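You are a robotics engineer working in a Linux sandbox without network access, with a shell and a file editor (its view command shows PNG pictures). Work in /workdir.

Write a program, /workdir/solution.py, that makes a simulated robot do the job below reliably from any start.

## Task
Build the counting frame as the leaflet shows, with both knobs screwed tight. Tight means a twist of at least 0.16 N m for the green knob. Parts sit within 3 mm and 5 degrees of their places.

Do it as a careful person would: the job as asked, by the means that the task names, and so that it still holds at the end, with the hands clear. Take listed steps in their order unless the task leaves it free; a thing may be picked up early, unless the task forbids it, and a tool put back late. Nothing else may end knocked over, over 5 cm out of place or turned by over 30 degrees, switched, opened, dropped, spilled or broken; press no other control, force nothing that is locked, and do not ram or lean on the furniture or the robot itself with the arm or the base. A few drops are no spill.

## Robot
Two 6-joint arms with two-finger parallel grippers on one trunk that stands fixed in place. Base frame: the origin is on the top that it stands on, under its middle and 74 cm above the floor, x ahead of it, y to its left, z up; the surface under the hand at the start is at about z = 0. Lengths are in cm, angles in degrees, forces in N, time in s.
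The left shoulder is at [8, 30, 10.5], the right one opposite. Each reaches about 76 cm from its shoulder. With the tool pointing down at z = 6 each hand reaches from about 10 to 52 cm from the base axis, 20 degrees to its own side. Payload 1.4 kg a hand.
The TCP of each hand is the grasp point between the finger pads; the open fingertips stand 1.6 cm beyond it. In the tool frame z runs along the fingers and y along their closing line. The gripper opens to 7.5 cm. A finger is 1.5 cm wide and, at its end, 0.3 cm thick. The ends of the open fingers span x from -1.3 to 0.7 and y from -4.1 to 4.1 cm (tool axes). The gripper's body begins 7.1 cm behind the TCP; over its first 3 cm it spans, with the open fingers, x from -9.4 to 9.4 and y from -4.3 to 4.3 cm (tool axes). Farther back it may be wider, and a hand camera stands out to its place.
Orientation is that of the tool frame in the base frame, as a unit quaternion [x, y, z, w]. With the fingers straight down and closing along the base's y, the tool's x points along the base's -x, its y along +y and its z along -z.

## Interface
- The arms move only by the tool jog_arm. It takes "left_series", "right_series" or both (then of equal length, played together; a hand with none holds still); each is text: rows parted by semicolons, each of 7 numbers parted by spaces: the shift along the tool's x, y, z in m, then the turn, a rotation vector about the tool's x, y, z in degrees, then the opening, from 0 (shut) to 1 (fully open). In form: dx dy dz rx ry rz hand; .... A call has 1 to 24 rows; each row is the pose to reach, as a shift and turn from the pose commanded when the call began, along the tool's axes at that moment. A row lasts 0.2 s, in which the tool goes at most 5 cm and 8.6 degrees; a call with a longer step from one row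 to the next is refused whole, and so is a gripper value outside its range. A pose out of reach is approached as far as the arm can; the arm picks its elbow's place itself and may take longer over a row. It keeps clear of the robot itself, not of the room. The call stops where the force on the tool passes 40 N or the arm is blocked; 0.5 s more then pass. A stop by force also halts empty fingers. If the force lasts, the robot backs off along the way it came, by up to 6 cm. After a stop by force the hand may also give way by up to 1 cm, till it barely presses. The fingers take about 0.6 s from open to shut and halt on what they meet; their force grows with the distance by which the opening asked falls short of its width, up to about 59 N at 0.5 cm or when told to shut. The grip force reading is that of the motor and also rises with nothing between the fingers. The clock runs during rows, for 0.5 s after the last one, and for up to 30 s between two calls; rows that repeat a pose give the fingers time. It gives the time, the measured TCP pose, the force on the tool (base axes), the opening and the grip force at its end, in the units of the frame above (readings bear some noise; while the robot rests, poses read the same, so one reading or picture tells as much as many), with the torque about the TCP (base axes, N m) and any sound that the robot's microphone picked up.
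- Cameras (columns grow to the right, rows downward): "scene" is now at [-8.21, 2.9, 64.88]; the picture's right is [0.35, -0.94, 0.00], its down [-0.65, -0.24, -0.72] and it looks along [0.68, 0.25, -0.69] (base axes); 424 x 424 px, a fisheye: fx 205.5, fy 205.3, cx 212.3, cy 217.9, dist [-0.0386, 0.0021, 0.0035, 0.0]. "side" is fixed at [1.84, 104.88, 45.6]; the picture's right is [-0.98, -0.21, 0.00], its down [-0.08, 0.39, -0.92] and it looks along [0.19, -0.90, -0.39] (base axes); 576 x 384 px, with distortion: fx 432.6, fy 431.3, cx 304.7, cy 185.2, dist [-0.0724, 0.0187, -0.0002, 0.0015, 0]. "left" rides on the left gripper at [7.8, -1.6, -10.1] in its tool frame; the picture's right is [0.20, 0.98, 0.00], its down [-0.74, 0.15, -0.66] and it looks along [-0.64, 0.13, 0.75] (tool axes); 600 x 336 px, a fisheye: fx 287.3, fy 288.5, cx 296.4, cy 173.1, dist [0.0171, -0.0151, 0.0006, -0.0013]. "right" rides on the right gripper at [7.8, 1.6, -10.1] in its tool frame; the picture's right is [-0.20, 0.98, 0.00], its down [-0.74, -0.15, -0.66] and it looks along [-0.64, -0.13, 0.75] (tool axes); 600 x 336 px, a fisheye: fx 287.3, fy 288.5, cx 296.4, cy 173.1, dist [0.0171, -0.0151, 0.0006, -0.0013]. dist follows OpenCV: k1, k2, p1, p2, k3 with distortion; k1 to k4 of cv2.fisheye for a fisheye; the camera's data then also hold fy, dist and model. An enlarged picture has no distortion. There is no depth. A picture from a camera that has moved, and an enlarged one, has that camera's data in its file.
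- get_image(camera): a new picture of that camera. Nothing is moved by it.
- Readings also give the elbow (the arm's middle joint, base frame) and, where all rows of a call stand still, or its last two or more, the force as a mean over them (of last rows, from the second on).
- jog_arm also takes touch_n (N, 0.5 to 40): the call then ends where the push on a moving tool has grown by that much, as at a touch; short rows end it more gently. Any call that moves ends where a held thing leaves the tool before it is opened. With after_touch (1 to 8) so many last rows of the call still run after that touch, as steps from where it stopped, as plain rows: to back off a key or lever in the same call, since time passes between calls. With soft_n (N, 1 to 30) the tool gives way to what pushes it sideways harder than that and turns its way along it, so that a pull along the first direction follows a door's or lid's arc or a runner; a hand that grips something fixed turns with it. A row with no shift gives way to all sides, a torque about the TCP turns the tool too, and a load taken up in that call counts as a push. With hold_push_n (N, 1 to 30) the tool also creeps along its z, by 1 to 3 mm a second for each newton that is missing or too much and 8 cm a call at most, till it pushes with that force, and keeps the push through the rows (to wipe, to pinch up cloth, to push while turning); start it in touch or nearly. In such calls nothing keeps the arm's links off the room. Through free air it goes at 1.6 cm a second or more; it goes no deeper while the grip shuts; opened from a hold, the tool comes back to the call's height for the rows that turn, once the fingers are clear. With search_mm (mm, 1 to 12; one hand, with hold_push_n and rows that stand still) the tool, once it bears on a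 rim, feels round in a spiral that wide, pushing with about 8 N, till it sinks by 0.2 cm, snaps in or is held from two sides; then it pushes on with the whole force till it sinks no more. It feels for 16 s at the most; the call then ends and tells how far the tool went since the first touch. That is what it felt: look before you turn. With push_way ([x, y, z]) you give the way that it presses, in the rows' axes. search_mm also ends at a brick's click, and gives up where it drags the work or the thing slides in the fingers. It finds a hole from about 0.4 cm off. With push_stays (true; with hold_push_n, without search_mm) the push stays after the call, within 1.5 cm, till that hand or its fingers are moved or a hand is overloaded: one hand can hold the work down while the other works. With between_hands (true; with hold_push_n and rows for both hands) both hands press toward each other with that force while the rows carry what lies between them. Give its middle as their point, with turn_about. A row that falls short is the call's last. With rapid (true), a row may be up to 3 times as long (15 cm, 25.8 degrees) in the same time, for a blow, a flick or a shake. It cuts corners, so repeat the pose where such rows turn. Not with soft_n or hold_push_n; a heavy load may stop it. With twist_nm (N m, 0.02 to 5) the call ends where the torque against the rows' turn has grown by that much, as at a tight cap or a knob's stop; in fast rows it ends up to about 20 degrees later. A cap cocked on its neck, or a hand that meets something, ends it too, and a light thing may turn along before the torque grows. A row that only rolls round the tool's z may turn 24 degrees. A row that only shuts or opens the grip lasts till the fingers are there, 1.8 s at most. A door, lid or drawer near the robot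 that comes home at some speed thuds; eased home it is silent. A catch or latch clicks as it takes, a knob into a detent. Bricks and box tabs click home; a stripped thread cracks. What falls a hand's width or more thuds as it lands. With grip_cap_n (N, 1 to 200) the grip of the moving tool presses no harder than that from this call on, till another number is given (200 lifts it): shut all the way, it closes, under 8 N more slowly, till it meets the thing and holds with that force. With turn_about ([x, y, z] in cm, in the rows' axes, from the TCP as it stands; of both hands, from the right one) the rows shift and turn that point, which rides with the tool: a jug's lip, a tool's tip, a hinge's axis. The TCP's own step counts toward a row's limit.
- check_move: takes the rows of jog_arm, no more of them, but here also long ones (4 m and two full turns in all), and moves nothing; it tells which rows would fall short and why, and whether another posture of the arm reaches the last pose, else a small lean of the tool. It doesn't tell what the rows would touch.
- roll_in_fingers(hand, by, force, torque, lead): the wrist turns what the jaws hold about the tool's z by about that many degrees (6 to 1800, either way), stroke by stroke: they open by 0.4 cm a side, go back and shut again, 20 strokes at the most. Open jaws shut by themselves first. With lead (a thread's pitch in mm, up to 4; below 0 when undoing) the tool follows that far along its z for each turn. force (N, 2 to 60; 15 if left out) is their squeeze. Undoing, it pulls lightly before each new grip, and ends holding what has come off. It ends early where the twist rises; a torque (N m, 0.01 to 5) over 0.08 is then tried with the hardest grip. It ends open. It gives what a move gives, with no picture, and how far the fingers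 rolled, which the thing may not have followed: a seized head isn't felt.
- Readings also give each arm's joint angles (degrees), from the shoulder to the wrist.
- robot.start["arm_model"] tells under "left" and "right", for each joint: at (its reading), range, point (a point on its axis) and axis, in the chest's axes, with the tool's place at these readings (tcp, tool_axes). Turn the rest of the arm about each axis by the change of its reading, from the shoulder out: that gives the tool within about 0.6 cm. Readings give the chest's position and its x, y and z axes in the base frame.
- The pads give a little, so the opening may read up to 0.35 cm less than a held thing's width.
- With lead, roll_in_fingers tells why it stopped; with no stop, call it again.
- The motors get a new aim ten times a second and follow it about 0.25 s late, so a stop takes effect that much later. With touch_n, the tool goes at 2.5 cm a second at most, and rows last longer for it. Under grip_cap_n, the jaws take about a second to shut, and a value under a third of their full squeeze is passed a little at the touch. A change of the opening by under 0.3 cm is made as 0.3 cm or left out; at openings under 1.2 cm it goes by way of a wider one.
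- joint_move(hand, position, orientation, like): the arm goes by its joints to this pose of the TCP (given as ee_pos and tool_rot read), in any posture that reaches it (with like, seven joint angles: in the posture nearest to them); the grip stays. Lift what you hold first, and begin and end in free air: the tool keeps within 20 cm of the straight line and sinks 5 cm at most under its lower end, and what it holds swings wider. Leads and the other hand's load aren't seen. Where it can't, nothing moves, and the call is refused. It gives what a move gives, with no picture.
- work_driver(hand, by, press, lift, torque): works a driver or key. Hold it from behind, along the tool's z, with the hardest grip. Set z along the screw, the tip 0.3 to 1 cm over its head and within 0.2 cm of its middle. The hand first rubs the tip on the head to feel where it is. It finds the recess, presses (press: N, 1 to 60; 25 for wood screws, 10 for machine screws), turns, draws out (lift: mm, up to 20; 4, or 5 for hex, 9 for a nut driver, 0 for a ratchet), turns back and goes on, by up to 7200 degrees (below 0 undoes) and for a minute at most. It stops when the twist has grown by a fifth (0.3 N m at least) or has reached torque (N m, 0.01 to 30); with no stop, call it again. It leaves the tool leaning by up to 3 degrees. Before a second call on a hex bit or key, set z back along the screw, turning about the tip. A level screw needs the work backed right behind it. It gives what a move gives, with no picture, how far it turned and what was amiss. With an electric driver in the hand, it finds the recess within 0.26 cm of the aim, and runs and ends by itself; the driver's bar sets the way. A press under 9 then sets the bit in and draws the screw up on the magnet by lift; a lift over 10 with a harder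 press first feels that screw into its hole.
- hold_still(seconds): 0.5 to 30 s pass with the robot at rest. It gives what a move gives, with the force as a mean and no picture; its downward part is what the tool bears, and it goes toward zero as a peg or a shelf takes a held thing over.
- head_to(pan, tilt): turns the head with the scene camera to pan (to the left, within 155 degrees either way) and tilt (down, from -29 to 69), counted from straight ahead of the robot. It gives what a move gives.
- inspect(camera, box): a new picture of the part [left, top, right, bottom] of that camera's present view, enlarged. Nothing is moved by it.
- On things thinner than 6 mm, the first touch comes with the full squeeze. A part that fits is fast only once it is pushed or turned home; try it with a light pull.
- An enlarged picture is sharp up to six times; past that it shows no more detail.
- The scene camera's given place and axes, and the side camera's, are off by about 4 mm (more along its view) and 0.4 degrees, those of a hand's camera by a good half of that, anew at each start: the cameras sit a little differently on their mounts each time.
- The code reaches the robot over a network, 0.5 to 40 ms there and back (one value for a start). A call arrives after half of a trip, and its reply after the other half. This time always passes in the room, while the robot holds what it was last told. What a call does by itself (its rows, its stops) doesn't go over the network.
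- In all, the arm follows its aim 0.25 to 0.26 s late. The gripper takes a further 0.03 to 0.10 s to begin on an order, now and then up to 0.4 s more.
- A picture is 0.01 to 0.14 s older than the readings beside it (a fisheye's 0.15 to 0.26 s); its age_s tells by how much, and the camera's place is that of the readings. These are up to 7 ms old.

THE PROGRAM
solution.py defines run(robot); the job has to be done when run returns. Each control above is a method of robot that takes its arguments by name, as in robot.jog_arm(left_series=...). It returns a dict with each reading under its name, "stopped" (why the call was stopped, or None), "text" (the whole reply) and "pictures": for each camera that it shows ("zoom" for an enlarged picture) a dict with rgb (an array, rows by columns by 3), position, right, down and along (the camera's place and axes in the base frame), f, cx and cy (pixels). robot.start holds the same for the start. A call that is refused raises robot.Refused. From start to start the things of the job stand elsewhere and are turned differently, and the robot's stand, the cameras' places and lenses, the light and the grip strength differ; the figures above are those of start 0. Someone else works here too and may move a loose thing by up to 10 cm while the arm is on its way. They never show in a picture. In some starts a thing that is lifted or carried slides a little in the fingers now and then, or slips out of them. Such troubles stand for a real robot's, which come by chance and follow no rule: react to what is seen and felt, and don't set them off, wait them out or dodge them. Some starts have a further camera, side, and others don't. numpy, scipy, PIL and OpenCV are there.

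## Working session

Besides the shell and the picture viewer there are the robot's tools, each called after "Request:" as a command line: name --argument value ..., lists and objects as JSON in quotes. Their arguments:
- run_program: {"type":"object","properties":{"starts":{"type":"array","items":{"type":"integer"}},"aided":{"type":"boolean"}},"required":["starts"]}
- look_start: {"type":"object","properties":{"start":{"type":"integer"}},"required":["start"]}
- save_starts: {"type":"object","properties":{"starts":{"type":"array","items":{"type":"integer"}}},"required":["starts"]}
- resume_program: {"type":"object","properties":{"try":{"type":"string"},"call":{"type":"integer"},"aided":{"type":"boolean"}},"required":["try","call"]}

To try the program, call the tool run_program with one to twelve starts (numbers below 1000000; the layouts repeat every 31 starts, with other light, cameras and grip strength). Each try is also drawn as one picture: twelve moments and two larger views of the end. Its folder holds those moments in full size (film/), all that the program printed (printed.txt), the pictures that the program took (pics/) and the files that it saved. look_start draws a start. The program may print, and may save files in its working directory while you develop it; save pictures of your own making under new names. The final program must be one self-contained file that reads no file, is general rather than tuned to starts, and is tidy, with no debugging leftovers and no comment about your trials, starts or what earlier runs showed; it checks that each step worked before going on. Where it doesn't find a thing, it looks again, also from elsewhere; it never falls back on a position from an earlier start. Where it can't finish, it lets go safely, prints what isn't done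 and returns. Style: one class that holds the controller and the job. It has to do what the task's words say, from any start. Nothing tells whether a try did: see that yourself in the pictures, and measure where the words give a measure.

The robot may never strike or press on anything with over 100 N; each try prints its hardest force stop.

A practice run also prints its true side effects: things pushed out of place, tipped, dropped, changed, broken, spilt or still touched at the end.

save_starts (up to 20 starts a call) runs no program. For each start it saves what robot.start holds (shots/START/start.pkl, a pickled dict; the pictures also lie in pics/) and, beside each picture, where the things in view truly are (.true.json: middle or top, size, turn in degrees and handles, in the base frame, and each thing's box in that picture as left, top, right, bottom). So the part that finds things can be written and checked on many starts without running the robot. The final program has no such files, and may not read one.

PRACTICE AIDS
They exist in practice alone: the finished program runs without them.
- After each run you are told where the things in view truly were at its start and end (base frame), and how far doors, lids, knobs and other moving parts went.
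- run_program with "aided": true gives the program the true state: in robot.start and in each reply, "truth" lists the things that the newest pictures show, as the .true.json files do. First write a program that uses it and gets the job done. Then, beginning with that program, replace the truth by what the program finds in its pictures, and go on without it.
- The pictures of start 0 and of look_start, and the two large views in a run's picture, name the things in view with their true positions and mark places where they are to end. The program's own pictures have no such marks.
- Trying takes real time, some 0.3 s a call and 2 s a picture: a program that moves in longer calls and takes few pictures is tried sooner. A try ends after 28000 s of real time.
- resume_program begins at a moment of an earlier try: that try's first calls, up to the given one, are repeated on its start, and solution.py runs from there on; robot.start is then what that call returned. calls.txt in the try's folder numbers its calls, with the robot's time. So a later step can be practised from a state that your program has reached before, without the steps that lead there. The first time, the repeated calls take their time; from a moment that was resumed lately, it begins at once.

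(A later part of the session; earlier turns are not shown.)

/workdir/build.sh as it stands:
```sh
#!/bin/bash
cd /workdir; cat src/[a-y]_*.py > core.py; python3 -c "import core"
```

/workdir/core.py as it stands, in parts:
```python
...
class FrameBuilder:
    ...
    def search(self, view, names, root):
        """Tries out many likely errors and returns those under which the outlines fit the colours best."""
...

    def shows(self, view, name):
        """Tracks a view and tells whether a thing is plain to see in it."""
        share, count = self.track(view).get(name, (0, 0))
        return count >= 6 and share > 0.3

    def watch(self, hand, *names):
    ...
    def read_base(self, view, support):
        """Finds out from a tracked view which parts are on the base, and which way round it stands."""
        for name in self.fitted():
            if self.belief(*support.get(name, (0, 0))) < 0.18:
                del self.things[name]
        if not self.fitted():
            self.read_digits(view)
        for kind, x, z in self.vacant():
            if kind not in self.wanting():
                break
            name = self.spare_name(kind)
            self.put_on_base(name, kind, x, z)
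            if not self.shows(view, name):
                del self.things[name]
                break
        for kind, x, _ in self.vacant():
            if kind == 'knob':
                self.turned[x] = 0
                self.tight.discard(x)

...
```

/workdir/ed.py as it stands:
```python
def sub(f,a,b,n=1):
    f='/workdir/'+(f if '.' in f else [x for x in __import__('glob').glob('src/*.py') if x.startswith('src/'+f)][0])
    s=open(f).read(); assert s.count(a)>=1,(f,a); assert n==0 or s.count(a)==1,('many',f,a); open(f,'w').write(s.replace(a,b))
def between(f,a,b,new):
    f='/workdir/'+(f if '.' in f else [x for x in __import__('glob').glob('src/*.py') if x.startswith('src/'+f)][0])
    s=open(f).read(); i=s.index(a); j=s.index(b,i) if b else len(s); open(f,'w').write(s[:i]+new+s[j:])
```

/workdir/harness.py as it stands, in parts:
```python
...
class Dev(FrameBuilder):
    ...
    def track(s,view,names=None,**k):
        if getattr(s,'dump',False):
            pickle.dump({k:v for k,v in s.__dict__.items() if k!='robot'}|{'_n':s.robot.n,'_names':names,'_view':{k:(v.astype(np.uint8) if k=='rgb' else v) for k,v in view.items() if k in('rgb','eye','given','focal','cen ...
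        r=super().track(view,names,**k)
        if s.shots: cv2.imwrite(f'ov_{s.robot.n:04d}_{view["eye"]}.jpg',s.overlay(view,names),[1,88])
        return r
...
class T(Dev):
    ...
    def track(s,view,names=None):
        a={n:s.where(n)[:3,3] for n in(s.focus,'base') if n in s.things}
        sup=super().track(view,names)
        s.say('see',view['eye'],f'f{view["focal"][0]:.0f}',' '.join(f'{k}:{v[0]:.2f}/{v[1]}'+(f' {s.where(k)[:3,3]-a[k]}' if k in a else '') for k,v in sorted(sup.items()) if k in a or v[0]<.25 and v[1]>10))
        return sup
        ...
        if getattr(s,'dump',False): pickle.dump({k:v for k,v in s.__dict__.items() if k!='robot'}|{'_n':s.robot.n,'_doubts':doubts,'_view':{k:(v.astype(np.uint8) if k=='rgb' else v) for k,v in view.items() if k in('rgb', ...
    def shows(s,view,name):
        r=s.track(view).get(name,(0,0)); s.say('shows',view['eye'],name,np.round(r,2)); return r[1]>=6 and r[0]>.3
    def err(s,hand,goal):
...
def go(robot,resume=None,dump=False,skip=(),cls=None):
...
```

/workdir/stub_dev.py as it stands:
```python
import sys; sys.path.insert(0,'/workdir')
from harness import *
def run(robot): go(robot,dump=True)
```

View /workdir/runs/047_start142/film.png

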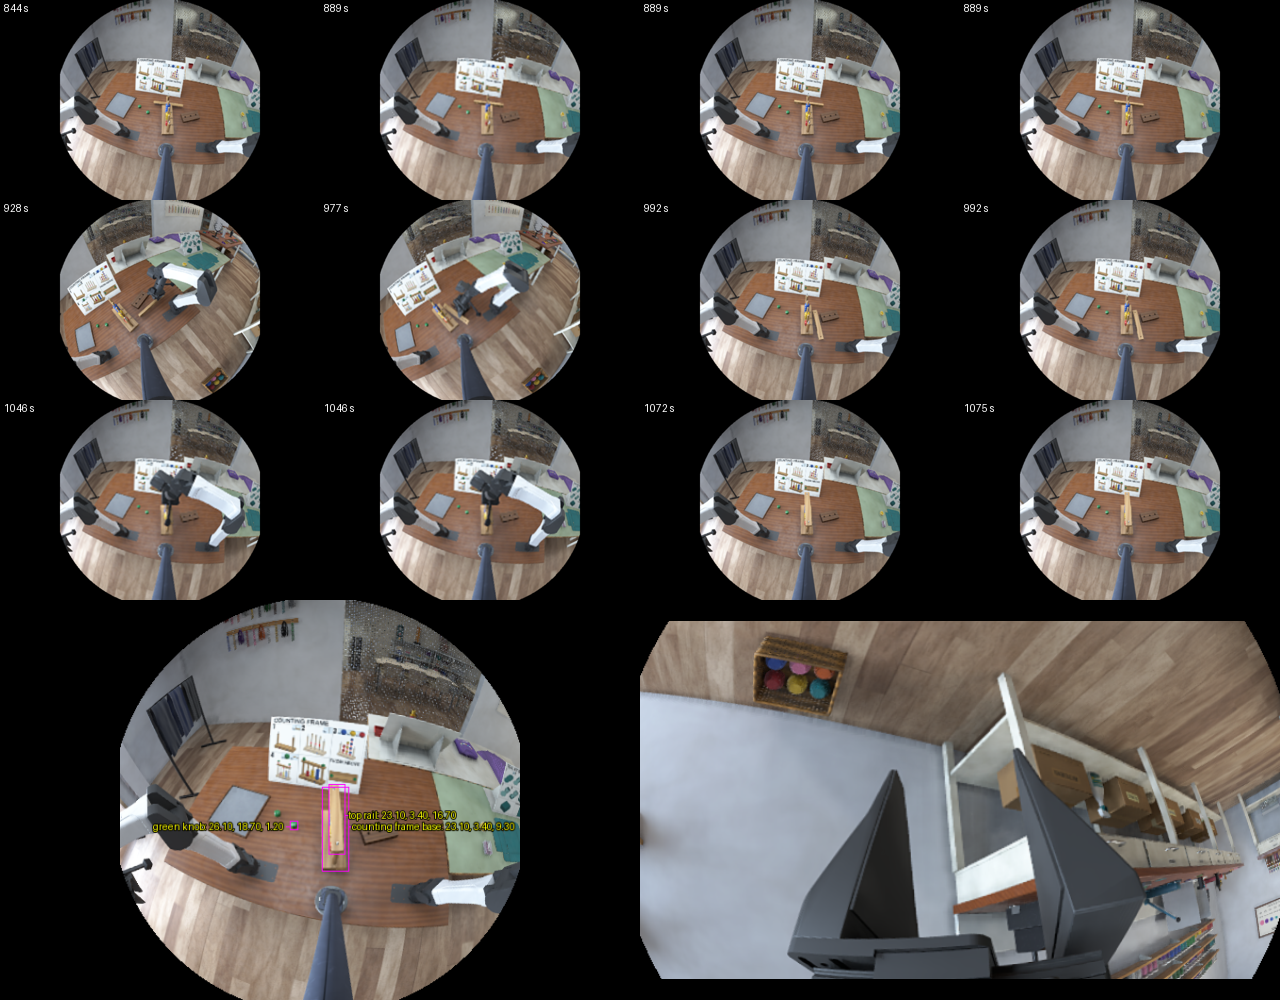

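```bash
cd /workdir; cat > t75.py <<'E'
import glob,re,numpy as np,collections
false=collections.defaultdict(list); true=collections.defaultdict(list)
for d in sorted(glob.glob('runs/04[0-7]_start*')+glob.glob('runs/03[2-9]_start*')):
    try: txt=open(d+'/log.txt').read()
    except Exception: continue
    for m in re.finditer(r'shows scene (\w+)( \d)? \[\s*([\d.]+)\s+([\d.]+)\s*\]\n(?=  \[\d+\] see scene f2)',txt): false[m[1]].append((float(m[3]),float(m[4]),d[5:]))
    if 'The counting frame is built' in txt:
        tail=txt[txt.rfind('\n  done'):]
        l=[x for x in tail.split('\n') if 'see scene' in x]
        if l:
            m=re.search(r'rail:([\d.]+)',l[0])
            if m: true['rail'].append(float(m[1]))
for k,v in false.items(): print(k,len(v),sorted(v)[::-1][:6])
print({k:np.percentile(v,[0,5,50]) for k,v in true.items()})
E
python3 t75.py
```

```text
rod 36 [(0.13, 36.0, '035_start15'), (0.12, 47.0, '036_start11'), (0.09, 34.0, '039_start16'), (0.07, 38.0, '039_start19'), (0.07, 36.0, '039_start23'), (0.06, 41.0, '039_start25')]
blue 3 [(0.13, 23.0, '039_start25'), (0.09, 14.0, '035_start15'), (0.0, 18.0, '039_start23')]
knob 8 [(0.0, 25.0, '036_start8'), (0.0, 25.0, '036_start8'), (0.0, 25.0, '036_start8'), (0.0, 25.0, '036_start8'), (0.0, 25.0, '036_start8'), (0.0, 24.0, '036_start13')]
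yellow 1 [(0.09, 23.0, '039_start8')]
red 1 [(0.0, 12.0, '045_start136')]
{'rail': array([0.5, 0.5, 0.5])}
```

```bash
cd /workdir; cat > /tmp/e.py <<'E'
from ed import *
sub('d','''    def shows(self, view, name):
        """Tracks a view and tells whether a thing is plain to see in it."""
        share, count = self.track(view).get(name, (0, 0))
        return count >= 6 and share > 0.3
''','''    def shows(self, view, name, least=0.3):
        """Tracks a view and tells whether a thing is plain to see in it."""
        share, count = self.track(view).get(name, (0, 0))
        return count >= 6 and share > least
''')
sub('g',"            if not self.shows(view, name):\n","            if not self.shows(view, name, 0.37 if kind == 'rail' else 0.3):        # other edges may pass for the rail's\n")
sub('harness.py',"def shows(s,view,name):","def shows(s,view,name,least=.3):")
sub('harness.py',"return r[1]>=6 and r[0]>.3","return r[1]>=6 and r[0]>least")
sub('harness.py',"for k,v in sorted(sup.items()) if k in a or","for k,v in sorted(sup.items()) if k in a or k=='rail' or")
E
PYTHONPATH=. python3 /tmp/e.py && ./build.sh; cat > solution.py <<'E'
import sys; sys.path.insert(0,'/workdir')
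from harness import *
def run(robot): go(robot,dump=False)
E
cp solution.py stub_dev.py; timeout 300 python3 kin.py 0 4
```

```text
0 [28.5  3. ] -98 18s The counting frame is built. | 
1 [23.8 16.8] -97 16s The counting frame is built. | 
2 [31.  13.9] 94 16s The counting frame is built. | 
3 [18.4  1.3] -33 15s The counting frame is built. | 
```

Request:
run_program --starts '[125,136,128,141,90,167,156,173,190,203,183,160]' --aided true

```text
start 125: the program ran to its end; ended at 1689 s after 967 calls; force stops 0; side effects: none; picture: runs/048_start125/film.png
truly, at the start (base frame, cm): counting frame base middle [17.5, 23.6, 9.3], turned -86.0 degrees; wooden rod middle [31.4, 0.6, 8.5], turned -74.0 degrees; wooden rod middle [32.7, -3.7, 8.5], turned -74.0 degrees; wooden rod middle [33.9, -8.0, 8.5], turned -74.0 degrees; red wooden bead middle [30.5, 50.5, 1.8], turned -85.0 degrees; red wooden bead middle [24.7, 43.5, 1.8], turned -85.0 degrees; yellow wooden bead middle [23.6, 56.3, 1.8], turned -85.0 degrees; yellow wooden bead middle [37.5, 44.7, 1.8], turned -85.0 degrees; yellow wooden bead middle [29.9, 56.9, 1.8], turned -85.0 degrees; blue wooden bead middle [24.2, 49.9, 1.8], turned -85.0 degrees; blue wooden bead middle [31.1, 44.1, 1.8], turned -85.0 degrees; blue wooden bead middle [36.3, 57.5, 1.8], turned -85.0 degrees; blue wooden bead middle [36.9, 51.1, 1.8], turned -85.0 degrees; top rail middle [28.5, 23.9, 0.9], turned 89.0 degrees; green knob middle [52.2, -11.1, 1.2], turned 126.0 degrees; green knob middle [36.6, 9.9, 1.2], turned -61.0 degrees
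truly, at the end (base frame, cm): counting frame base middle [14.7, 12.6, 9.3], turned -115.0 degrees; wooden rod middle [14.7, 12.6, 8.7], turned -36.0 degrees; wooden rod middle [16.8, 17.1, 8.7], turned -55.0 degrees; wooden rod middle [12.6, 8.1, 8.7], turned -57.0 degrees; red wooden bead middle [16.8, 17.0, 6.7], turned -158.0 degrees; red wooden bead middle [16.8, 17.1, 4.1], turned -173.0 degrees; yellow wooden bead middle [14.6, 12.6, 6.7], turned 127.0 degrees; yellow wooden bead middle [14.7, 12.6, 4.1], turned -174.0 degrees; yellow wooden bead middle [14.7, 12.5, 9.3], turned 172.0 degrees; blue wooden bead middle [12.6, 8.1, 6.7], turned 158.0 degrees; blue wooden bead middle [12.6, 8.1, 4.1], turned 176.0 degrees; blue wooden bead middle [12.5, 8.0, 11.9], turned 156.0 degrees; blue wooden bead middle [12.5, 8.1, 9.3], turned 156.0 degrees; top rail middle [14.6, 12.6, 16.7], turned 65.0 degrees; green knob middle [18.9, 21.5, 18.7], turned 175.0 degrees; green knob middle [10.6, 3.7, 18.7], turned -98.0 degrees
NOTE shift base left [ -2. -12.] -30  [17.5, 23.6, 9.3] yaw -86.0 tilt 0  >  [15.0, 11.8, 9.3] yaw -116.0 tilt 0 | est-true [0.2  0.71 0.  ] lean 0.0 [shift_base: call 46 t=118.6 @46]
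The counting frame is built. [tighten(9.8,) @813]
real time 2071 calls 967 t 1685.3 [tighten(9.8,) @813]

start 136: the program ran to its end; ended at 1883 s after 1070 calls; force stops 0; side effects: none; picture: runs/048_start136/film.png
truly, at the start (base frame, cm): counting frame base middle [20.5, 13.1, 9.3], turned -43.0 degrees; wooden rod middle [25.0, -14.0, 8.5], turned -61.0 degrees; wooden rod middle [27.2, -17.9, 8.5], turned -61.0 degrees; wooden rod middle [29.4, -21.8, 8.5], turned -61.0 degrees; red wooden bead middle [26.4, 41.0, 1.8], turned -83.0 degrees; red wooden bead middle [20.8, 33.9, 1.8], turned -83.0 degrees; yellow wooden bead middle [19.3, 46.6, 1.8], turned -83.0 degrees; yellow wooden bead middle [33.5, 35.4, 1.8], turned -83.0 degrees; yellow wooden bead middle [25.6, 47.3, 1.8], turned -83.0 degrees; blue wooden bead middle [20.0, 40.2, 1.8], turned -83.0 degrees; blue wooden bead middle [27.1, 34.6, 1.8], turned -83.0 degrees; blue wooden bead middle [32.0, 48.1, 1.8], turned -83.0 degrees; blue wooden bead middle [32.7, 41.7, 1.8], turned -83.0 degrees; top rail middle [40.3, 15.0, 0.9], turned -82.0 degrees; green knob middle [18.4, -2.6, 1.2], turned -173.0 degrees; green knob middle [17.5, -13.2, 1.2], turned 173.0 degrees
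truly, at the end (base frame, cm): counting frame base middle [22.2, 13.8, 9.3], turned -49.0 degrees; wooden rod middle [25.4, 10.0, 8.7], turned -61.0 degrees; wooden rod middle [22.2, 13.8, 8.7], turned -17.0 degrees; wooden rod middle [18.9, 17.6, 8.7], turned -21.0 degrees; red wooden bead middle [18.9, 17.6, 4.1], turned -180.0 degrees; red wooden bead middle [18.8, 17.6, 6.7], turned 134.0 degrees; yellow wooden bead middle [22.2, 13.9, 9.3], turned 151.0 degrees; yellow wooden bead middle [22.2, 13.9, 4.1], turned -152.0 degrees; yellow wooden bead middle [22.1, 13.9, 6.7], turned -163.0 degrees; blue wooden bead middle [25.3, 10.0, 11.9], turned 152.0 degrees; blue wooden bead middle [25.3, 10.0, 9.3], turned -161.0 degrees; blue wooden bead middle [25.4, 10.0, 6.7], turned -159.0 degrees; blue wooden bead middle [25.4, 10.0, 4.1], turned -161.0 degrees; top rail middle [22.1, 13.8, 16.7], turned -49.0 degrees; green knob middle [15.8, 21.2, 18.7], turned -148.0 degrees; green knob middle [28.5, 6.4, 18.7], turned 176.0 degrees
NOTE tries 2 [fit_rod('rod', 0.0, 0.7) @86]
The counting frame is built. [tighten(9.8,) @924]
real time 2090 calls 1070 t 1879.7 [tighten(9.8,) @924]

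start 128: the program ran to its end; ended at 1622 s after 944 calls; force stops 0; side effects: none; picture: runs/048_start128/film.png
truly, at the start (base frame, cm): counting frame base middle [22.4, 23.7, 9.3], turned -68.0 degrees; wooden rod middle [27.9, -3.4, 8.5], turned -91.0 degrees; wooden rod middle [27.8, -7.9, 8.5], turned -91.0 degrees; wooden rod middle [27.8, -12.4, 8.5], turned -91.0 degrees; red wooden bead middle [35.0, 53.8, 1.8], turned -112.0 degrees; red wooden bead middle [26.6, 50.3, 1.8], turned -112.0 degrees; yellow wooden bead middle [31.5, 62.2, 1.8], turned -112.0 degrees; yellow wooden bead middle [38.4, 45.5, 1.8], turned -112.0 degrees; yellow wooden bead middle [37.4, 59.7, 1.8], turned -112.0 degrees; blue wooden bead middle [29.0, 56.3, 1.8], turned -112.0 degrees; blue wooden bead middle [32.5, 47.9, 1.8], turned -112.0 degrees; blue wooden bead middle [43.3, 57.3, 1.8], turned -112.0 degrees; blue wooden bead middle [40.9, 51.4, 1.8], turned -112.0 degrees; top rail middle [37.2, 24.8, 0.9], turned -89.0 degrees; green knob middle [47.0, -4.5, 1.2], turned -169.0 degrees; green knob middle [18.0, 6.2, 1.2], turned -38.0 degrees
truly, at the end (base frame, cm): counting frame base middle [26.0, 22.0, 9.3], turned -91.0 degrees; wooden rod middle [26.0, 22.0, 8.7], turned -15.0 degrees; wooden rod middle [25.9, 17.0, 8.7], turned -105.0 degrees; wooden rod middle [26.0, 27.0, 8.7], turned -12.0 degrees; red wooden bead middle [26.1, 27.0, 6.7], turned -149.0 degrees; red wooden bead middle [26.0, 26.9, 4.1], turned -150.0 degrees; yellow wooden bead middle [26.0, 21.9, 6.7], turned 167.0 degrees; yellow wooden bead middle [26.0, 22.0, 4.1], turned 179.0 degrees; yellow wooden bead middle [26.0, 22.0, 9.3], turned -180.0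 degrees; blue wooden bead middle [25.9, 17.0, 6.7], turned 152.0 degrees; blue wooden bead middle [26.0, 17.0, 4.1], turned 166.0 degrees; blue wooden bead middle [25.9, 16.9, 11.9], turned 166.0 degrees; blue wooden bead middle [25.9, 17.0, 9.3], turned 152.0 degrees; top rail middle [26.0, 21.9, 16.7], turned -90.0 degrees; green knob middle [26.1, 31.8, 18.7], turned -140.0 degrees; green knob middle [25.9, 12.2, 18.7], turned -29.0 degrees
NOTE shift base left [ 4. -2.] -15  [22.4, 23.7, 9.3] yaw -68.0 tilt 0  >  [26.3, 21.2, 9.3] yaw -84.0 tilt 0 | est-true [-0.68 -0.12  0.  ] lean 0.0 [shift_base: call 37 t=80.3 @37]
The counting frame is built. [tighten(9.8,) @807]
real time 2004 calls 944 t 1619.3 [tighten(9.8,) @807]

start 141: the program ran to its end; ended at 1834 s after 1042 calls; force stops 0; side effects: none; picture: runs/048_start141/film.png
truly, at the start (base frame, cm): counting frame base middle [10.0, -13.4, 9.3], turned 180.0 degrees; wooden rod middle [38.9, -22.5, 8.5], turned -111.0 degrees; wooden rod middle [37.3, -26.7, 8.5], turned -111.0 degrees; wooden rod middle [35.6, -30.9, 8.5], turned -111.0 degrees; red wooden bead middle [35.2, 35.4, 1.8], turned -113.0 degrees; red wooden bead middle [26.8, 32.0, 1.8], turned -113.0 degrees; yellow wooden bead middle [31.8, 43.8, 1.8], turned -113.0 degrees; yellow wooden bead middle [38.5, 27.0, 1.8], turned -113.0 degrees; yellow wooden bead middle [37.7, 41.3, 1.8], turned -113.0 degrees; blue wooden bead middle [29.3, 37.9, 1.8], turned -113.0 degrees; blue wooden bead middle [32.6, 29.5, 1.8], turned -113.0 degrees; blue wooden bead middle [43.6, 38.7, 1.8], turned -113.0 degrees; blue wooden bead middle [41.0, 32.8, 1.8], turned -113.0 degrees; top rail middle [28.2, -5.2, 0.9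], turned -83.0 degrees; green knob middle [40.0, 7.4, 1.2], turned -59.0 degrees; green knob middle [18.0, -26.9, 1.2], turned -146.0 degrees
truly, at the end (base frame, cm): counting frame base middle [11.5, -12.1, 9.3], turned 180.0 degrees; wooden rod middle [16.6, -12.2, 8.7], turned -67.0 degrees; wooden rod middle [6.5, -12.1, 8.7], turned -20.0 degrees; wooden rod middle [11.6, -12.1, 8.7], turned -23.0 degrees; red wooden bead middle [16.6, -12.2, 6.7], turned 163.0 degrees; red wooden bead middle [16.6, -12.2, 4.1], turned 127.0 degrees; yellow wooden bead middle [11.6, -12.1, 6.7], turned 112.0 degrees; yellow wooden bead middle [11.5, -12.1, 9.3], turned 158.0 degrees; yellow wooden bead middle [11.5, -12.2, 4.1], turned 158.0 degrees; blue wooden bead middle [6.5, -12.1, 6.7], turned 110.0 degrees; blue wooden bead middle [6.5, -12.1, 4.1], turned 127.0 degrees; blue wooden bead middle [6.5, -12.1, 11.9], turned 111.0 degrees; blue wooden bead middle [6.5, -12.1, 9.3], turned 111.0 degrees; top rail middle [11.6, -12.1, 16.7], turned 180.0 degrees; green knob middle [21.3, -12.2, 18.7], turned -56.0 degrees; green knob middle [1.7, -12.1, 18.7], turned 180.0 degrees
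NOTE shift base left [2. 4.] -345  [10.0, -13.4, 9.3] yaw 180.0 tilt 0  >  [12.4, -8.9, 9.3] yaw -165.0 tilt 0 | est-true [ 0.06 -0.23 -0.  ] lean 0.0 [shift_base: call 36 t=81.8 @36]
The counting frame is built. [tighten(9.8,) @848]
real time 2114 calls 1042 t 1831.7 [tighten(9.8,) @848]

start 90: the program ran to its end; ended at 1744 s after 1045 calls; force stops 0; side effects: none; picture: runs/048_start90/film.png
truly, at the start (base frame, cm): counting frame base middle [14.3, 13.8, 9.3], turned 6.0 degrees; wooden rod middle [43.5, 8.6, 8.5], turned -106.0 degrees; wooden rod middle [42.3, 4.3, 8.5], turned -106.0 degrees; wooden rod middle [41.1, -0.1, 8.5], turned -106.0 degrees; red wooden bead middle [29.8, 52.9, 1.8], turned -106.0 degrees; red wooden bead middle [21.9, 48.4, 1.8], turned -106.0 degrees; yellow wooden bead middle [25.3, 60.8, 1.8], turned -106.0 degrees; yellow wooden bead middle [34.2, 45.0, 1.8], turned -106.0 degrees; yellow wooden bead middle [31.5, 59.0, 1.8], turned -106.0 degrees; blue wooden bead middle [23.6, 54.6, 1.8], turned -106.0 degrees; blue wooden bead middle [28.1, 46.7, 1.8], turned -106.0 degrees; blue wooden bead middle [37.7, 57.3, 1.8], turned -106.0 degrees; top rail middle [33.3, 33.4, 0.9], turned -180.0 degrees; green knob middle [34.6, 16.3, 1.2], turned -16.0 degrees; green knob middle [46.0, 23.5, 1.2], turned 43.0 degrees; wooden bead tray middle [29.8, 52.9, 0.6], turned -106.0 degrees
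truly, at the end (base frame, cm): counting frame base middle [18.9, 13.1, 9.3], turned 29.0 degrees; wooden rod middle [23.3, 15.5, 8.7], turned -118.0 degrees; wooden rod middle [14.5, 10.7, 8.7], turned -138.0 degrees; wooden rod middle [18.9, 13.1, 8.7], turned -102.0 degrees; red wooden bead middle [14.5, 10.8, 6.7], turned 146.0 degrees; red wooden bead middle [14.5, 10.7, 4.1], turned 141.0 degrees; yellow wooden bead middle [18.9, 13.1, 4.1], turned 156.0 degrees; yellow wooden bead middle [18.9, 13.1, 9.3], turned 179.0 degrees; yellow wooden bead middle [18.9, 13.0, 6.7], turned 151.0 degrees; blue wooden bead middle [23.2, 15.5, 4.1], turned 172.0 degrees; blue wooden bead middle [23.3, 15.6, 6.7], turned -172.0 degrees; blue wooden bead middle [23.2, 15.5, 11.9], turned -179.0 degrees; blue wooden bead middle [23.3, 15.5, 9.3], turned -172.0 degrees; top rail middle [18.9, 13.1, 16.7], turned 29.0 degrees; green knob middle [27.5, 17.8, 18.7], turned 46.0 degrees; green knob middle [10.3, 8.4, 18.7], turned -17.0 degrees
truly, parts that move: teal kit box right front ear turns from 90 (shut) to 0 (open) degrees: -0 at the start, -0 to -0 on the way, -0 at the end; teal kit box inner wall turns from 90 (shut) to 0 (open) degrees: -0 at the start, -0 to -0 on the way, -0 at the end
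NOTE shift base right [ 4. -2.] 15  [14.3, 13.8, 9.3] yaw 6.0 tilt 0  >  [19.8, 12.4, 9.3] yaw 22.0 tilt 0 | est-true [-0.71 -0.01 -0.  ] lean 0.0 [shift_base: call 37 t=79.8 @37]
  [507] !! stopped in row 5 (left hand): the held thing left the tool; the commanded pose is now the measured one ['stopped in row 5 (left hand): the held thing left the  [fit_rail('rail', 0.0, 15.8) @499]
Setback: the rail has slipped out of the left hand. [fit_rail('rail', 0.0, 15.8) @499]
NOTE tries 3 [fit_rail('rail', 0.0, 15.8) @521]
The counting frame is built. [tighten(9.8,) @874]
real time 2129 calls 1045 t 1742.1 [tighten(9.8,) @874]

start 167: the program ran to its end; ended at 1596 s after 935 calls; force stops 0; side effects: none; picture: runs/048_start167/film.png
truly, at the start (base frame, cm): counting frame base middle [20.5, 13.1, 9.3], turned -43.0 degrees; wooden rod middle [25.0, -14.0, 8.5], turned -61.0 degrees; wooden rod middle [27.2, -17.9, 8.5], turned -61.0 degrees; wooden rod middle [29.4, -21.8, 8.5], turned -61.0 degrees; red wooden bead middle [26.4, 41.0, 1.8], turned -83.0 degrees; red wooden bead middle [20.8, 33.9, 1.8], turned -83.0 degrees; yellow wooden bead middle [19.3, 46.6, 1.8], turned -83.0 degrees; yellow wooden bead middle [33.5, 35.4, 1.8], turned -83.0 degrees; yellow wooden bead middle [25.6, 47.3, 1.8], turned -83.0 degrees; blue wooden bead middle [20.0, 40.2, 1.8], turned -83.0 degrees; blue wooden bead middle [27.1, 34.6, 1.8], turned -83.0 degrees; blue wooden bead middle [32.0, 48.1, 1.8], turned -83.0 degrees; blue wooden bead middle [32.7, 41.7, 1.8], turned -83.0 degrees; top rail middle [40.3, 15.0, 0.9], turned -82.0 degrees; green knob middle [18.4, -2.6, 1.2], turned -173.0 degrees; green knob middle [17.5, -13.2, 1.2],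 turned 173.0 degrees
truly, at the end (base frame, cm): counting frame base middle [22.6, 13.9, 9.3], turned -54.0 degrees; wooden rod middle [25.6, 9.9, 8.7], turned -70.0 degrees; wooden rod middle [22.6, 13.9, 8.7], turned -24.0 degrees; wooden rod middle [19.7, 17.9, 8.7], turned -20.0 degrees; red wooden bead middle [19.6, 18.0, 4.1], turned -140.0 degrees; red wooden bead middle [19.6, 18.0, 6.7], turned 148.0 degrees; yellow wooden bead middle [22.6, 13.9, 9.3], turned 146.0 degrees; yellow wooden bead middle [22.6, 13.9, 4.1], turned -156.0 degrees; yellow wooden bead middle [22.6, 13.8, 6.7], turned -168.0 degrees; blue wooden bead middle [25.6, 9.8, 11.9], turned 155.0 degrees; blue wooden bead middle [25.6, 9.8, 9.3], turned -166.0 degrees; blue wooden bead middle [25.5, 9.9, 6.7], turned -166.0 degrees; blue wooden bead middle [25.5, 9.8, 4.1], turned -167.0 degrees; top rail middle [22.6, 13.9, 16.7], turned -54.0 degrees; green knob middle [16.8, 21.8, 18.7], turned -144.0 degrees; green knob middle [28.4, 6.0, 18.7], turned 176.0 degrees
The counting frame is built. [tighten(9.8,) @787]
real time 1895 calls 935 t 1592.7 [tighten(9.8,) @787]

start 156: the program ran to its end; ended at 1766 s after 1007 calls; force stops 0; side effects: none; picture: runs/048_start156/film.png
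truly, at the start (base frame, cm): counting frame base middle [17.5, 23.6, 9.3], turned -86.0 degrees; wooden rod middle [31.4, 0.6, 8.5], turned -74.0 degrees; wooden rod middle [32.7, -3.7, 8.5], turned -74.0 degrees; wooden rod middle [33.9, -8.0, 8.5], turned -74.0 degrees; red wooden bead middle [30.5, 50.5, 1.8], turned -85.0 degrees; red wooden bead middle [24.7, 43.5, 1.8], turned -85.0 degrees; yellow wooden bead middle [23.6, 56.3, 1.8], turned -85.0 degrees; yellow wooden bead middle [37.5, 44.7, 1.8], turned -85.0 degrees; yellow wooden bead middle [29.9, 56.9, 1.8], turned -85.0 degrees; blue wooden bead middle [24.2, 49.9, 1.8], turned -85.0 degrees; blue wooden bead middle [31.1, 44.1, 1.8], turned -85.0 degrees; blue wooden bead middle [36.3, 57.5, 1.8], turned -85.0 degrees; blue wooden bead middle [36.9, 51.1, 1.8], turned -85.0 degrees; top rail middle [28.5, 23.9, 0.9], turned 89.0 degrees; green knob middle [52.2, -11.1, 1.2], turned 126.0 degrees; green knob middle [36.6, 9.9, 1.2], turned -61.0 degrees
truly, at the end (base frame, cm): counting frame base middle [15.1, 11.9, 9.3], turned -118.0 degrees; wooden rod middle [15.1, 11.9, 8.7], turned -41.0 degrees; wooden rod middle [17.4, 16.3, 8.7], turned -56.0 degrees; wooden rod middle [12.8, 7.5, 8.7], turned -57.0 degrees; red wooden bead middle [17.3, 16.4, 6.7], turned -145.0 degrees; red wooden bead middle [17.4, 16.3, 4.1], turned -175.0 degrees; yellow wooden bead middle [15.1, 11.9, 6.7], turned 114.0 degrees; yellow wooden bead middle [15.0, 11.9, 4.1], turned -176.0 degrees; yellow wooden bead middle [15.1, 11.9, 9.3], turned 154.0 degrees; blue wooden bead middle [12.8, 7.5, 6.7], turned 159.0 degrees; blue wooden bead middle [12.8, 7.5, 4.1], turned 174.0 degrees; blue wooden bead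 middle [12.8, 7.4, 11.9], turned 139.0 degrees; blue wooden bead middle [12.8, 7.5, 9.3], turned 171.0 degrees; top rail middle [15.0, 11.9, 16.7], turned 62.0 degrees; green knob middle [19.6, 20.6, 18.7], turned 156.0 degrees; green knob middle [10.5, 3.2, 18.7], turned -115.0 degrees
NOTE shift base left [ -2. -12.] -30  [17.5, 23.6, 9.3] yaw -86.0 tilt 0  >  [14.8, 11.8, 9.3] yaw -117.0 tilt 0 | est-true [ 0.03  0.5  -0.  ] lean 0.0 [shift_base: call 53 t=128.3 @53]
Setback: the rod 2 is not seen in its place. [fit_rod('rod', 0.0, 0.7) @115]
Setback: the rod 3 is not seen in its place. [fit_rod('rod', 5.0, 0.7) @184]
  [868] !! None ["left hand out of reach, approached as far as the arm can: row 1 (row 1: the arm can't take that pose from this posture; short by 0.0 cm and 3.0 degrees) [tighten(9.8,) @850]
The counting frame is built. [tighten(9.8,) @850]
real time 2125 calls 1007 t 1764.2 [tighten(9.8,) @850]

start 173: the program ran to its end; ended at 1522 s after 907 calls; force stops 0; side effects: none; picture: runs/048_start173/film.png
truly, at the start (base frame, cm): counting frame base middle [23.1, 3.3, 9.3], turned 11.0 degrees; wooden rod middle [27.0, -9.5, 8.5], turned -67.0 degrees; wooden rod middle [28.8, -13.7, 8.5], turned -67.0 degrees; wooden rod middle [30.5, -17.8, 8.5], turned -67.0 degrees; red wooden bead middle [28.9, 45.7, 1.8], turned -98.0 degrees; red wooden bead middle [21.7, 40.2, 1.8], turned -98.0 degrees; yellow wooden bead middle [23.4, 52.9, 1.8], turned -98.0 degrees; yellow wooden bead middle [34.4, 38.5, 1.8], turned -98.0 degrees; yellow wooden bead middle [29.7, 52.1, 1.8], turned -98.0 degrees; blue wooden bead middle [22.5, 46.6, 1.8], turned -98.0 degrees; blue wooden bead middle [28.0, 39.4, 1.8], turned -98.0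 degrees; blue wooden bead middle [36.1, 51.2, 1.8], turned -98.0 degrees; blue wooden bead middle [35.2, 44.9, 1.8], turned -98.0 degrees; top rail middle [42.2, 4.8, 0.9], turned 93.0 degrees; green knob middle [29.8, 26.9, 1.2], turned -77.0 degrees; green knob middle [26.1, 18.7, 1.2], turned -106.0 degrees
truly, at the end (base frame, cm): counting frame base middle [23.1, 3.7, 9.3], turned 11.0 degrees; wooden rod middle [23.1, 3.7, 8.7], turned -90.0 degrees; wooden rod middle [18.2, 2.8, 8.7], turned -103.0 degrees; wooden rod middle [28.0, 4.7, 8.7], turned -57.0 degrees; red wooden bead middle [18.2, 2.7, 4.1], turned 139.0 degrees; red wooden bead middle [18.2, 2.7, 6.7], turned 106.0 degrees; yellow wooden bead middle [23.1, 3.6, 6.7], turned -177.0 degrees; yellow wooden bead middle [23.2, 3.6, 9.3], turned -146.0 degrees; yellow wooden bead middle [23.2, 3.6, 4.1], turned 171.0 degrees; blue wooden bead middle [28.0, 4.7, 11.9], turned 166.0 degrees; blue wooden bead middle [28.0, 4.6, 4.1], turned -172.0 degrees; blue wooden bead middle [28.1, 4.7, 9.3], turned -156.0 degrees; blue wooden bead middle [28.1, 4.7, 6.7], turned -156.0 degrees; top rail middle [23.1, 3.7, 16.7], turned 11.0 degrees; green knob middle [13.5, 1.8, 18.7], turned -162.0 degrees; green knob middle [32.7, 5.6, 18.7], turned -152.0 degrees
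Setback: the yellow 1 is not where it was. [thread_bead('yellow', 0.0, 6.7) @287]
The counting frame is built. [tighten(9.8,) @762]
real time 1865 calls 907 t 1519.8 [tighten(9.8,) @762]

start 190: the program ran to its end; ended at 1606 s after 972 calls; force stops 0; side effects: none; picture: runs/048_start190/film.png
truly, at the start (base frame, cm): counting frame base middle [22.4, 23.7, 9.3], turned -68.0 degrees; wooden rod middle [27.9, -3.4, 8.5], turned -91.0 degrees; wooden rod middle [27.8, -7.9, 8.5], turned -91.0 degrees; wooden rod middle [27.8, -12.4, 8.5], turned -91.0 degrees; red wooden bead middle [35.0, 53.8, 1.8], turned -112.0 degrees; red wooden bead middle [26.6, 50.3, 1.8], turned -112.0 degrees; yellow wooden bead middle [31.5, 62.2, 1.8], turned -112.0 degrees; yellow wooden bead middle [38.4, 45.5, 1.8], turned -112.0 degrees; yellow wooden bead middle [37.4, 59.7, 1.8], turned -112.0 degrees; blue wooden bead middle [29.0, 56.3, 1.8], turned -112.0 degrees; blue wooden bead middle [32.5, 47.9, 1.8], turned -112.0 degrees; blue wooden bead middle [43.3, 57.3, 1.8], turned -112.0 degrees; blue wooden bead middle [40.9, 51.4, 1.8], turned -112.0 degrees; top rail middle [37.2, 24.8, 0.9], turned -89.0 degrees; green knob middle [47.0, -4.5, 1.2], turned -169.0 degrees; green knob middle [18.0, 6.2, 1.2], turned -38.0 degrees
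truly, at the end (base frame, cm): counting frame base middle [20.1, 22.6, 9.3], turned -83.0 degrees; wooden rod middle [20.1, 22.6, 8.7], turned -5.0 degrees; wooden rod middle [20.7, 17.7, 8.7], turned -94.0 degrees; wooden rod middle [19.5, 27.6, 8.7], turned -7.0 degrees; red wooden bead middle [19.5, 27.6, 6.7], turned -143.0 degrees; red wooden bead middle [19.5, 27.6, 4.1], turned -142.0 degrees; yellow wooden bead middle [20.1, 22.6, 6.7], turned 161.0 degrees; yellow wooden bead middle [20.1, 22.6, 4.1], turned -171.0 degrees; yellow wooden bead middle [20.1, 22.6, 9.3], turned -171.0 degrees; blue wooden bead middle [20.7, 17.7, 6.7], turned 160.0 degrees; blue wooden bead middle [20.7, 17.7, 4.1], turned 173.0 degrees; blue wooden bead middle [20.8, 17.8, 11.9], turned 173.0 degrees; blue wooden bead middle [20.8, 17.8, 9.3], turned 162.0 degrees; top rail middle [20.1, 22.6, 16.7], turned -83.0 degrees; green knob middle [18.9, 32.4, 18.7], turned -138.0 degrees; green knob middle [21.3, 12.9, 18.7], turned 11.0 degrees
NOTE shift base left [ 4. -2.] -15  [22.4, 23.7, 9.3] yaw -68.0 tilt 0  >  [25.9, 21.3, 9.3] yaw -84.0 tilt 0 | est-true [-0.87  0.35  0.  ] lean 0.0 [shift_base: call 37 t=78.5 @37]
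  [531] !! None ["right hand out of reach, approached as far as the arm can: row 1 (row 1: the arm can't take that pose from this posture; short by 0.0 cm and 3.0 degrees [fit_rail('rail', 0.0, 15.8) @479]
The counting frame is built. [tighten(9.8,) @828]
real time 2046 calls 972 t 1603.7 [tighten(9.8,) @828]

start 203: the program ran to its end; ended at 644 s after 329 calls; force stops 0; side effects: none; picture: runs/048_start203/film.png
truly, at the start (base frame, cm): counting frame base middle [10.0, -13.4, 9.3], turned 180.0 degrees; wooden rod middle [38.9, -22.5, 8.5], turned -111.0 degrees; wooden rod middle [37.3, -26.7, 8.5], turned -111.0 degrees; wooden rod middle [35.6, -30.9, 8.5], turned -111.0 degrees; red wooden bead middle [35.2, 35.4, 1.8], turned -113.0 degrees; red wooden bead middle [26.8, 32.0, 1.8], turned -113.0 degrees; yellow wooden bead middle [31.8, 43.8, 1.8], turned -113.0 degrees; yellow wooden bead middle [38.5, 27.0, 1.8], turned -113.0 degrees; yellow wooden bead middle [37.7, 41.3, 1.8], turned -113.0 degrees; blue wooden bead middle [29.3, 37.9, 1.8], turned -113.0 degrees; blue wooden bead middle [32.6, 29.5, 1.8], turned -113.0 degrees; blue wooden bead middle [43.6, 38.7, 1.8], turned -113.0 degrees; blue wooden bead middle [41.0, 32.8, 1.8], turned -113.0 degrees; top rail middle [28.2, -5.2, 0.9], turned -83.0 degrees; green knob middle [40.0, 7.4, 1.2], turned -59.0 degrees; green knob middle [18.0, -26.9, 1.2], turned -146.0 degrees
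truly, at the end (base frame, cm): counting frame base middle [17.7, -16.1, 9.3], turned 137.0 degrees; wooden rod middle [21.3, -19.5, 8.7], turned -65.0 degrees; wooden rod middle [21.6, 5.8, 0.5], turned -48.0 degrees; wooden rod middle [17.7, -16.1, 8.7], turned -50.0 degrees; red wooden bead middle [35.2, 35.4, 1.8], turned -113.0 degrees; red wooden bead middle [26.8, 32.0, 1.8], turned -113.0 degrees; yellow wooden bead middle [31.8, 43.8, 1.8], turned -113.0 degrees; yellow wooden bead middle [38.5, 27.0, 1.8], turned -113.0 degrees; yellow wooden bead middle [37.7, 41.3, 1.8], turned -113.0 degrees; blue wooden bead middle [29.3, 37.9, 1.8], turned -113.0 degrees; blue wooden bead middle [32.6, 29.5, 1.8], turned -113.0 degrees; blue wooden bead middle [43.6, 38.7, 1.8], turned -113.0 degrees; blue wooden bead middle [41.0, 32.8, 1.8], turned -113.0 degrees; top rail middle [28.2, -5.2, 0.9], turned -83.0 degrees; green knob middle [40.0, 7.4, 1.2], turned -59.0 degrees; green knob middle [18.0, -26.9, 1.2], turned -146.0 degrees
NOTE shift base right [ 8. -2.] 315  [10.0, -13.4, 9.3] yaw 180.0 tilt 0  >  [17.7, -16.1, 9.3] yaw 137.0 tilt 0 | est-true [-0.36  0.35  0.  ] lean 0.0 [shift_base: call 39 t=86.5 @39]
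Setback: the rod 2 is not seen in the right hand. [fit_rod('rod', 5.0, 0.7) @150]
Setback: the right hand cannot bring the rod 2 to its place. [fit_rod('rod', 5.0, 0.7) @191]
Setback: the right hand cannot bring the rod 2 to its place. [fit_rod('rod', 5.0, 0.7) @199]
Setback: the rod 2 is not where it was. [fit_rod('rod', 5.0, 0.7) @236]
Setback: the rod 2 is not where it was. [fit_rod('rod', 5.0, 0.7) @278]
Setback: a part is missing. [fit_rod('rod', 5.0, 0.7) @329]
Not done: a rod, a red bead, a red bead, a yellow bead, a yellow bead, a yellow bead, a blue bead, a blue bead, a blue bead, a blue bead, a rail, a knob, a knob, tighteni [fit_rod('rod', 5.0, 0.7) @329]
real time 756 calls 329 t 643.8 [fit_rod('rod', 5.0, 0.7) @329]

start 183: the program ran to its end; ended at 1514 s after 894 calls; force stops 0; side effects: none; picture: runs/048_start183/film.png
truly, at the start (base frame, cm): counting frame base middle [14.3, 13.8, 9.3], turned 6.0 degrees; wooden rod middle [43.5, 8.6, 8.5], turned -106.0 degrees; wooden rod middle [42.3, 4.3, 8.5], turned -106.0 degrees; wooden rod middle [41.1, -0.1, 8.5], turned -106.0 degrees; red wooden bead middle [29.8, 52.9, 1.8], turned -106.0 degrees; red wooden bead middle [21.9, 48.4, 1.8], turned -106.0 degrees; yellow wooden bead middle [25.3, 60.8, 1.8], turned -106.0 degrees; yellow wooden bead middle [34.2, 45.0, 1.8], turned -106.0 degrees; yellow wooden bead middle [31.5, 59.0, 1.8], turned -106.0 degrees; blue wooden bead middle [23.6, 54.6, 1.8], turned -106.0 degrees; blue wooden bead middle [28.1, 46.7, 1.8], turned -106.0 degrees; blue wooden bead middle [37.7, 57.3, 1.8], turned -106.0 degrees; blue wooden bead middle [35.9, 51.2, 1.8], turned -106.0 degrees; top rail middle [33.3, 33.4, 0.9], turned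 -180.0 degrees; green knob middle [34.6, 16.3, 1.2], turned -16.0 degrees; green knob middle [46.0, 23.5, 1.2], turned 43.0 degrees
truly, at the end (base frame, cm): counting frame base middle [18.9, 13.4, 9.3], turned 19.0 degrees; wooden rod middle [18.9, 13.4, 8.7], turned -148.0 degrees; wooden rod middle [14.2, 11.7, 8.7], turned -147.0 degrees; wooden rod middle [23.6, 15.1, 8.7], turned -115.0 degrees; red wooden bead middle [14.2, 11.8, 6.7], turned 140.0 degrees; red wooden bead middle [14.2, 11.8, 4.1], turned 120.0 degrees; yellow wooden bead middle [18.9, 13.4, 4.1], turned 135.0 degrees; yellow wooden bead middle [18.9, 13.5, 9.3], turned -179.0 degrees; yellow wooden bead middle [18.9, 13.5, 6.7], turned 156.0 degrees; blue wooden bead middle [23.5, 15.1, 4.1], turned 165.0 degrees; blue wooden bead middle [23.6, 15.1, 6.7], turned -175.0 degrees; blue wooden bead middle [23.5, 15.1, 11.9], turned -179.0 degrees; blue wooden bead middle [23.6, 15.1, 9.3], turned -175.0 degrees; top rail middle [18.9, 13.4, 16.7], turned 19.0 degrees; green knob middle [28.2, 16.7, 18.7], turned 97.0 degrees; green knob middle [9.7, 10.2, 18.7], turned -24.0 degrees
NOTE shift base right [ 4. -2.] 15  [14.3, 13.8, 9.3] yaw 6.0 tilt 0  >  [19.3, 12.5, 9.3] yaw 19.0 tilt 0 | est-true [-0.34 -0.49  0.  ] lean 0.0 [shift_base: call 34 t=77.5 @34]
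The counting frame is built. [tighten(9.8,) @724]
real time 1977 calls 894 t 1511.5 [tighten(9.8,) @724]

start 160: the program ran to its end; ended at 1557 s after 966 calls; force stops 0; side effects: none; picture: runs/048_start160/film.png
truly, at the start (base frame, cm): counting frame base middle [14.8, -9.9, 9.3], turned -68.0 degrees; wooden rod middle [32.4, -28.1, 8.5], turned -120.0 degrees; wooden rod middle [30.2, -32.3, 8.5], turned -120.0 degrees; wooden rod middle [27.9, -35.9, 8.5], turned -120.0 degrees; red wooden bead middle [33.9, 24.5, 1.8], turned -54.0 degrees; red wooden bead middle [32.5, 15.5, 1.8], turned -54.0 degrees; yellow wooden bead middle [24.9, 25.9, 1.8], turned -54.0 degrees; yellow wooden bead middle [42.8, 23.1, 1.8], turned -54.0 degrees; yellow wooden bead middle [30.1, 29.7, 1.8], turned -54.0 degrees; blue wooden bead middle [28.7, 20.7, 1.8], turned -54.0 degrees; blue wooden bead middle [37.6, 19.3, 1.8], turned -54.0 degrees; blue wooden bead middle [35.3, 33.4, 1.8], turned -54.0 degrees; blue wooden bead middle [39.1, 28.2, 1.8], turned -54.0 degrees; top rail middle [38.1, -10.5, 0.9], turned 82.0 degrees; green knob middle [35.7, -47.1, 1.2], turned -128.0 degrees; green knob middle [18.7, -40.9, 1.2], turned 157.0 degrees
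truly, at the end (base frame, cm): counting frame base middle [14.7, -10.1, 9.3], turned -73.0 degrees; wooden rod middle [14.7, -10.1, 8.7], turned -27.0 degrees; wooden rod middle [16.2, -14.9, 8.7], turned -40.0 degrees; wooden rod middle [13.3, -5.3, 8.7], turned -62.0 degrees; red wooden bead middle [13.3, -5.4, 6.7], turned -119.0 degrees; red wooden bead middle [13.3, -5.3, 4.1], turned -61.0 degrees; yellow wooden bead middle [14.8, -10.2, 9.3], turned -76.0 degrees; yellow wooden bead middle [14.7, -10.1, 6.7], turned -119.0 degrees; yellow wooden bead middle [14.7, -10.1, 4.1], turned -152.0 degrees; blue wooden bead middle [16.1, -15.0, 6.7], turned -136.0 degrees; blue wooden bead middle [16.2, -15.0, 4.1], turned -118.0 degrees; blue wooden bead middle [16.2, -15.0, 9.3], turned -91.0 degrees; blue wooden bead middle [16.2, -15.0, 11.9], turned -120.0 degrees; top rail middle [14.8, -10.1, 16.7], turned 107.0 degrees; green knob middle [11.9, -0.7, 18.7], turned -13.0 degrees; green knob middle [17.5, -19.5, 18.7], turned 156.0 degrees
NOTE tries 3 [thread_bead('blue', 5.0, 9.3) @412]
The counting frame is built. [tighten(9.8,) @762]
real time 1948 calls 966 t 1554.4 [tighten(9.8,) @762]
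```

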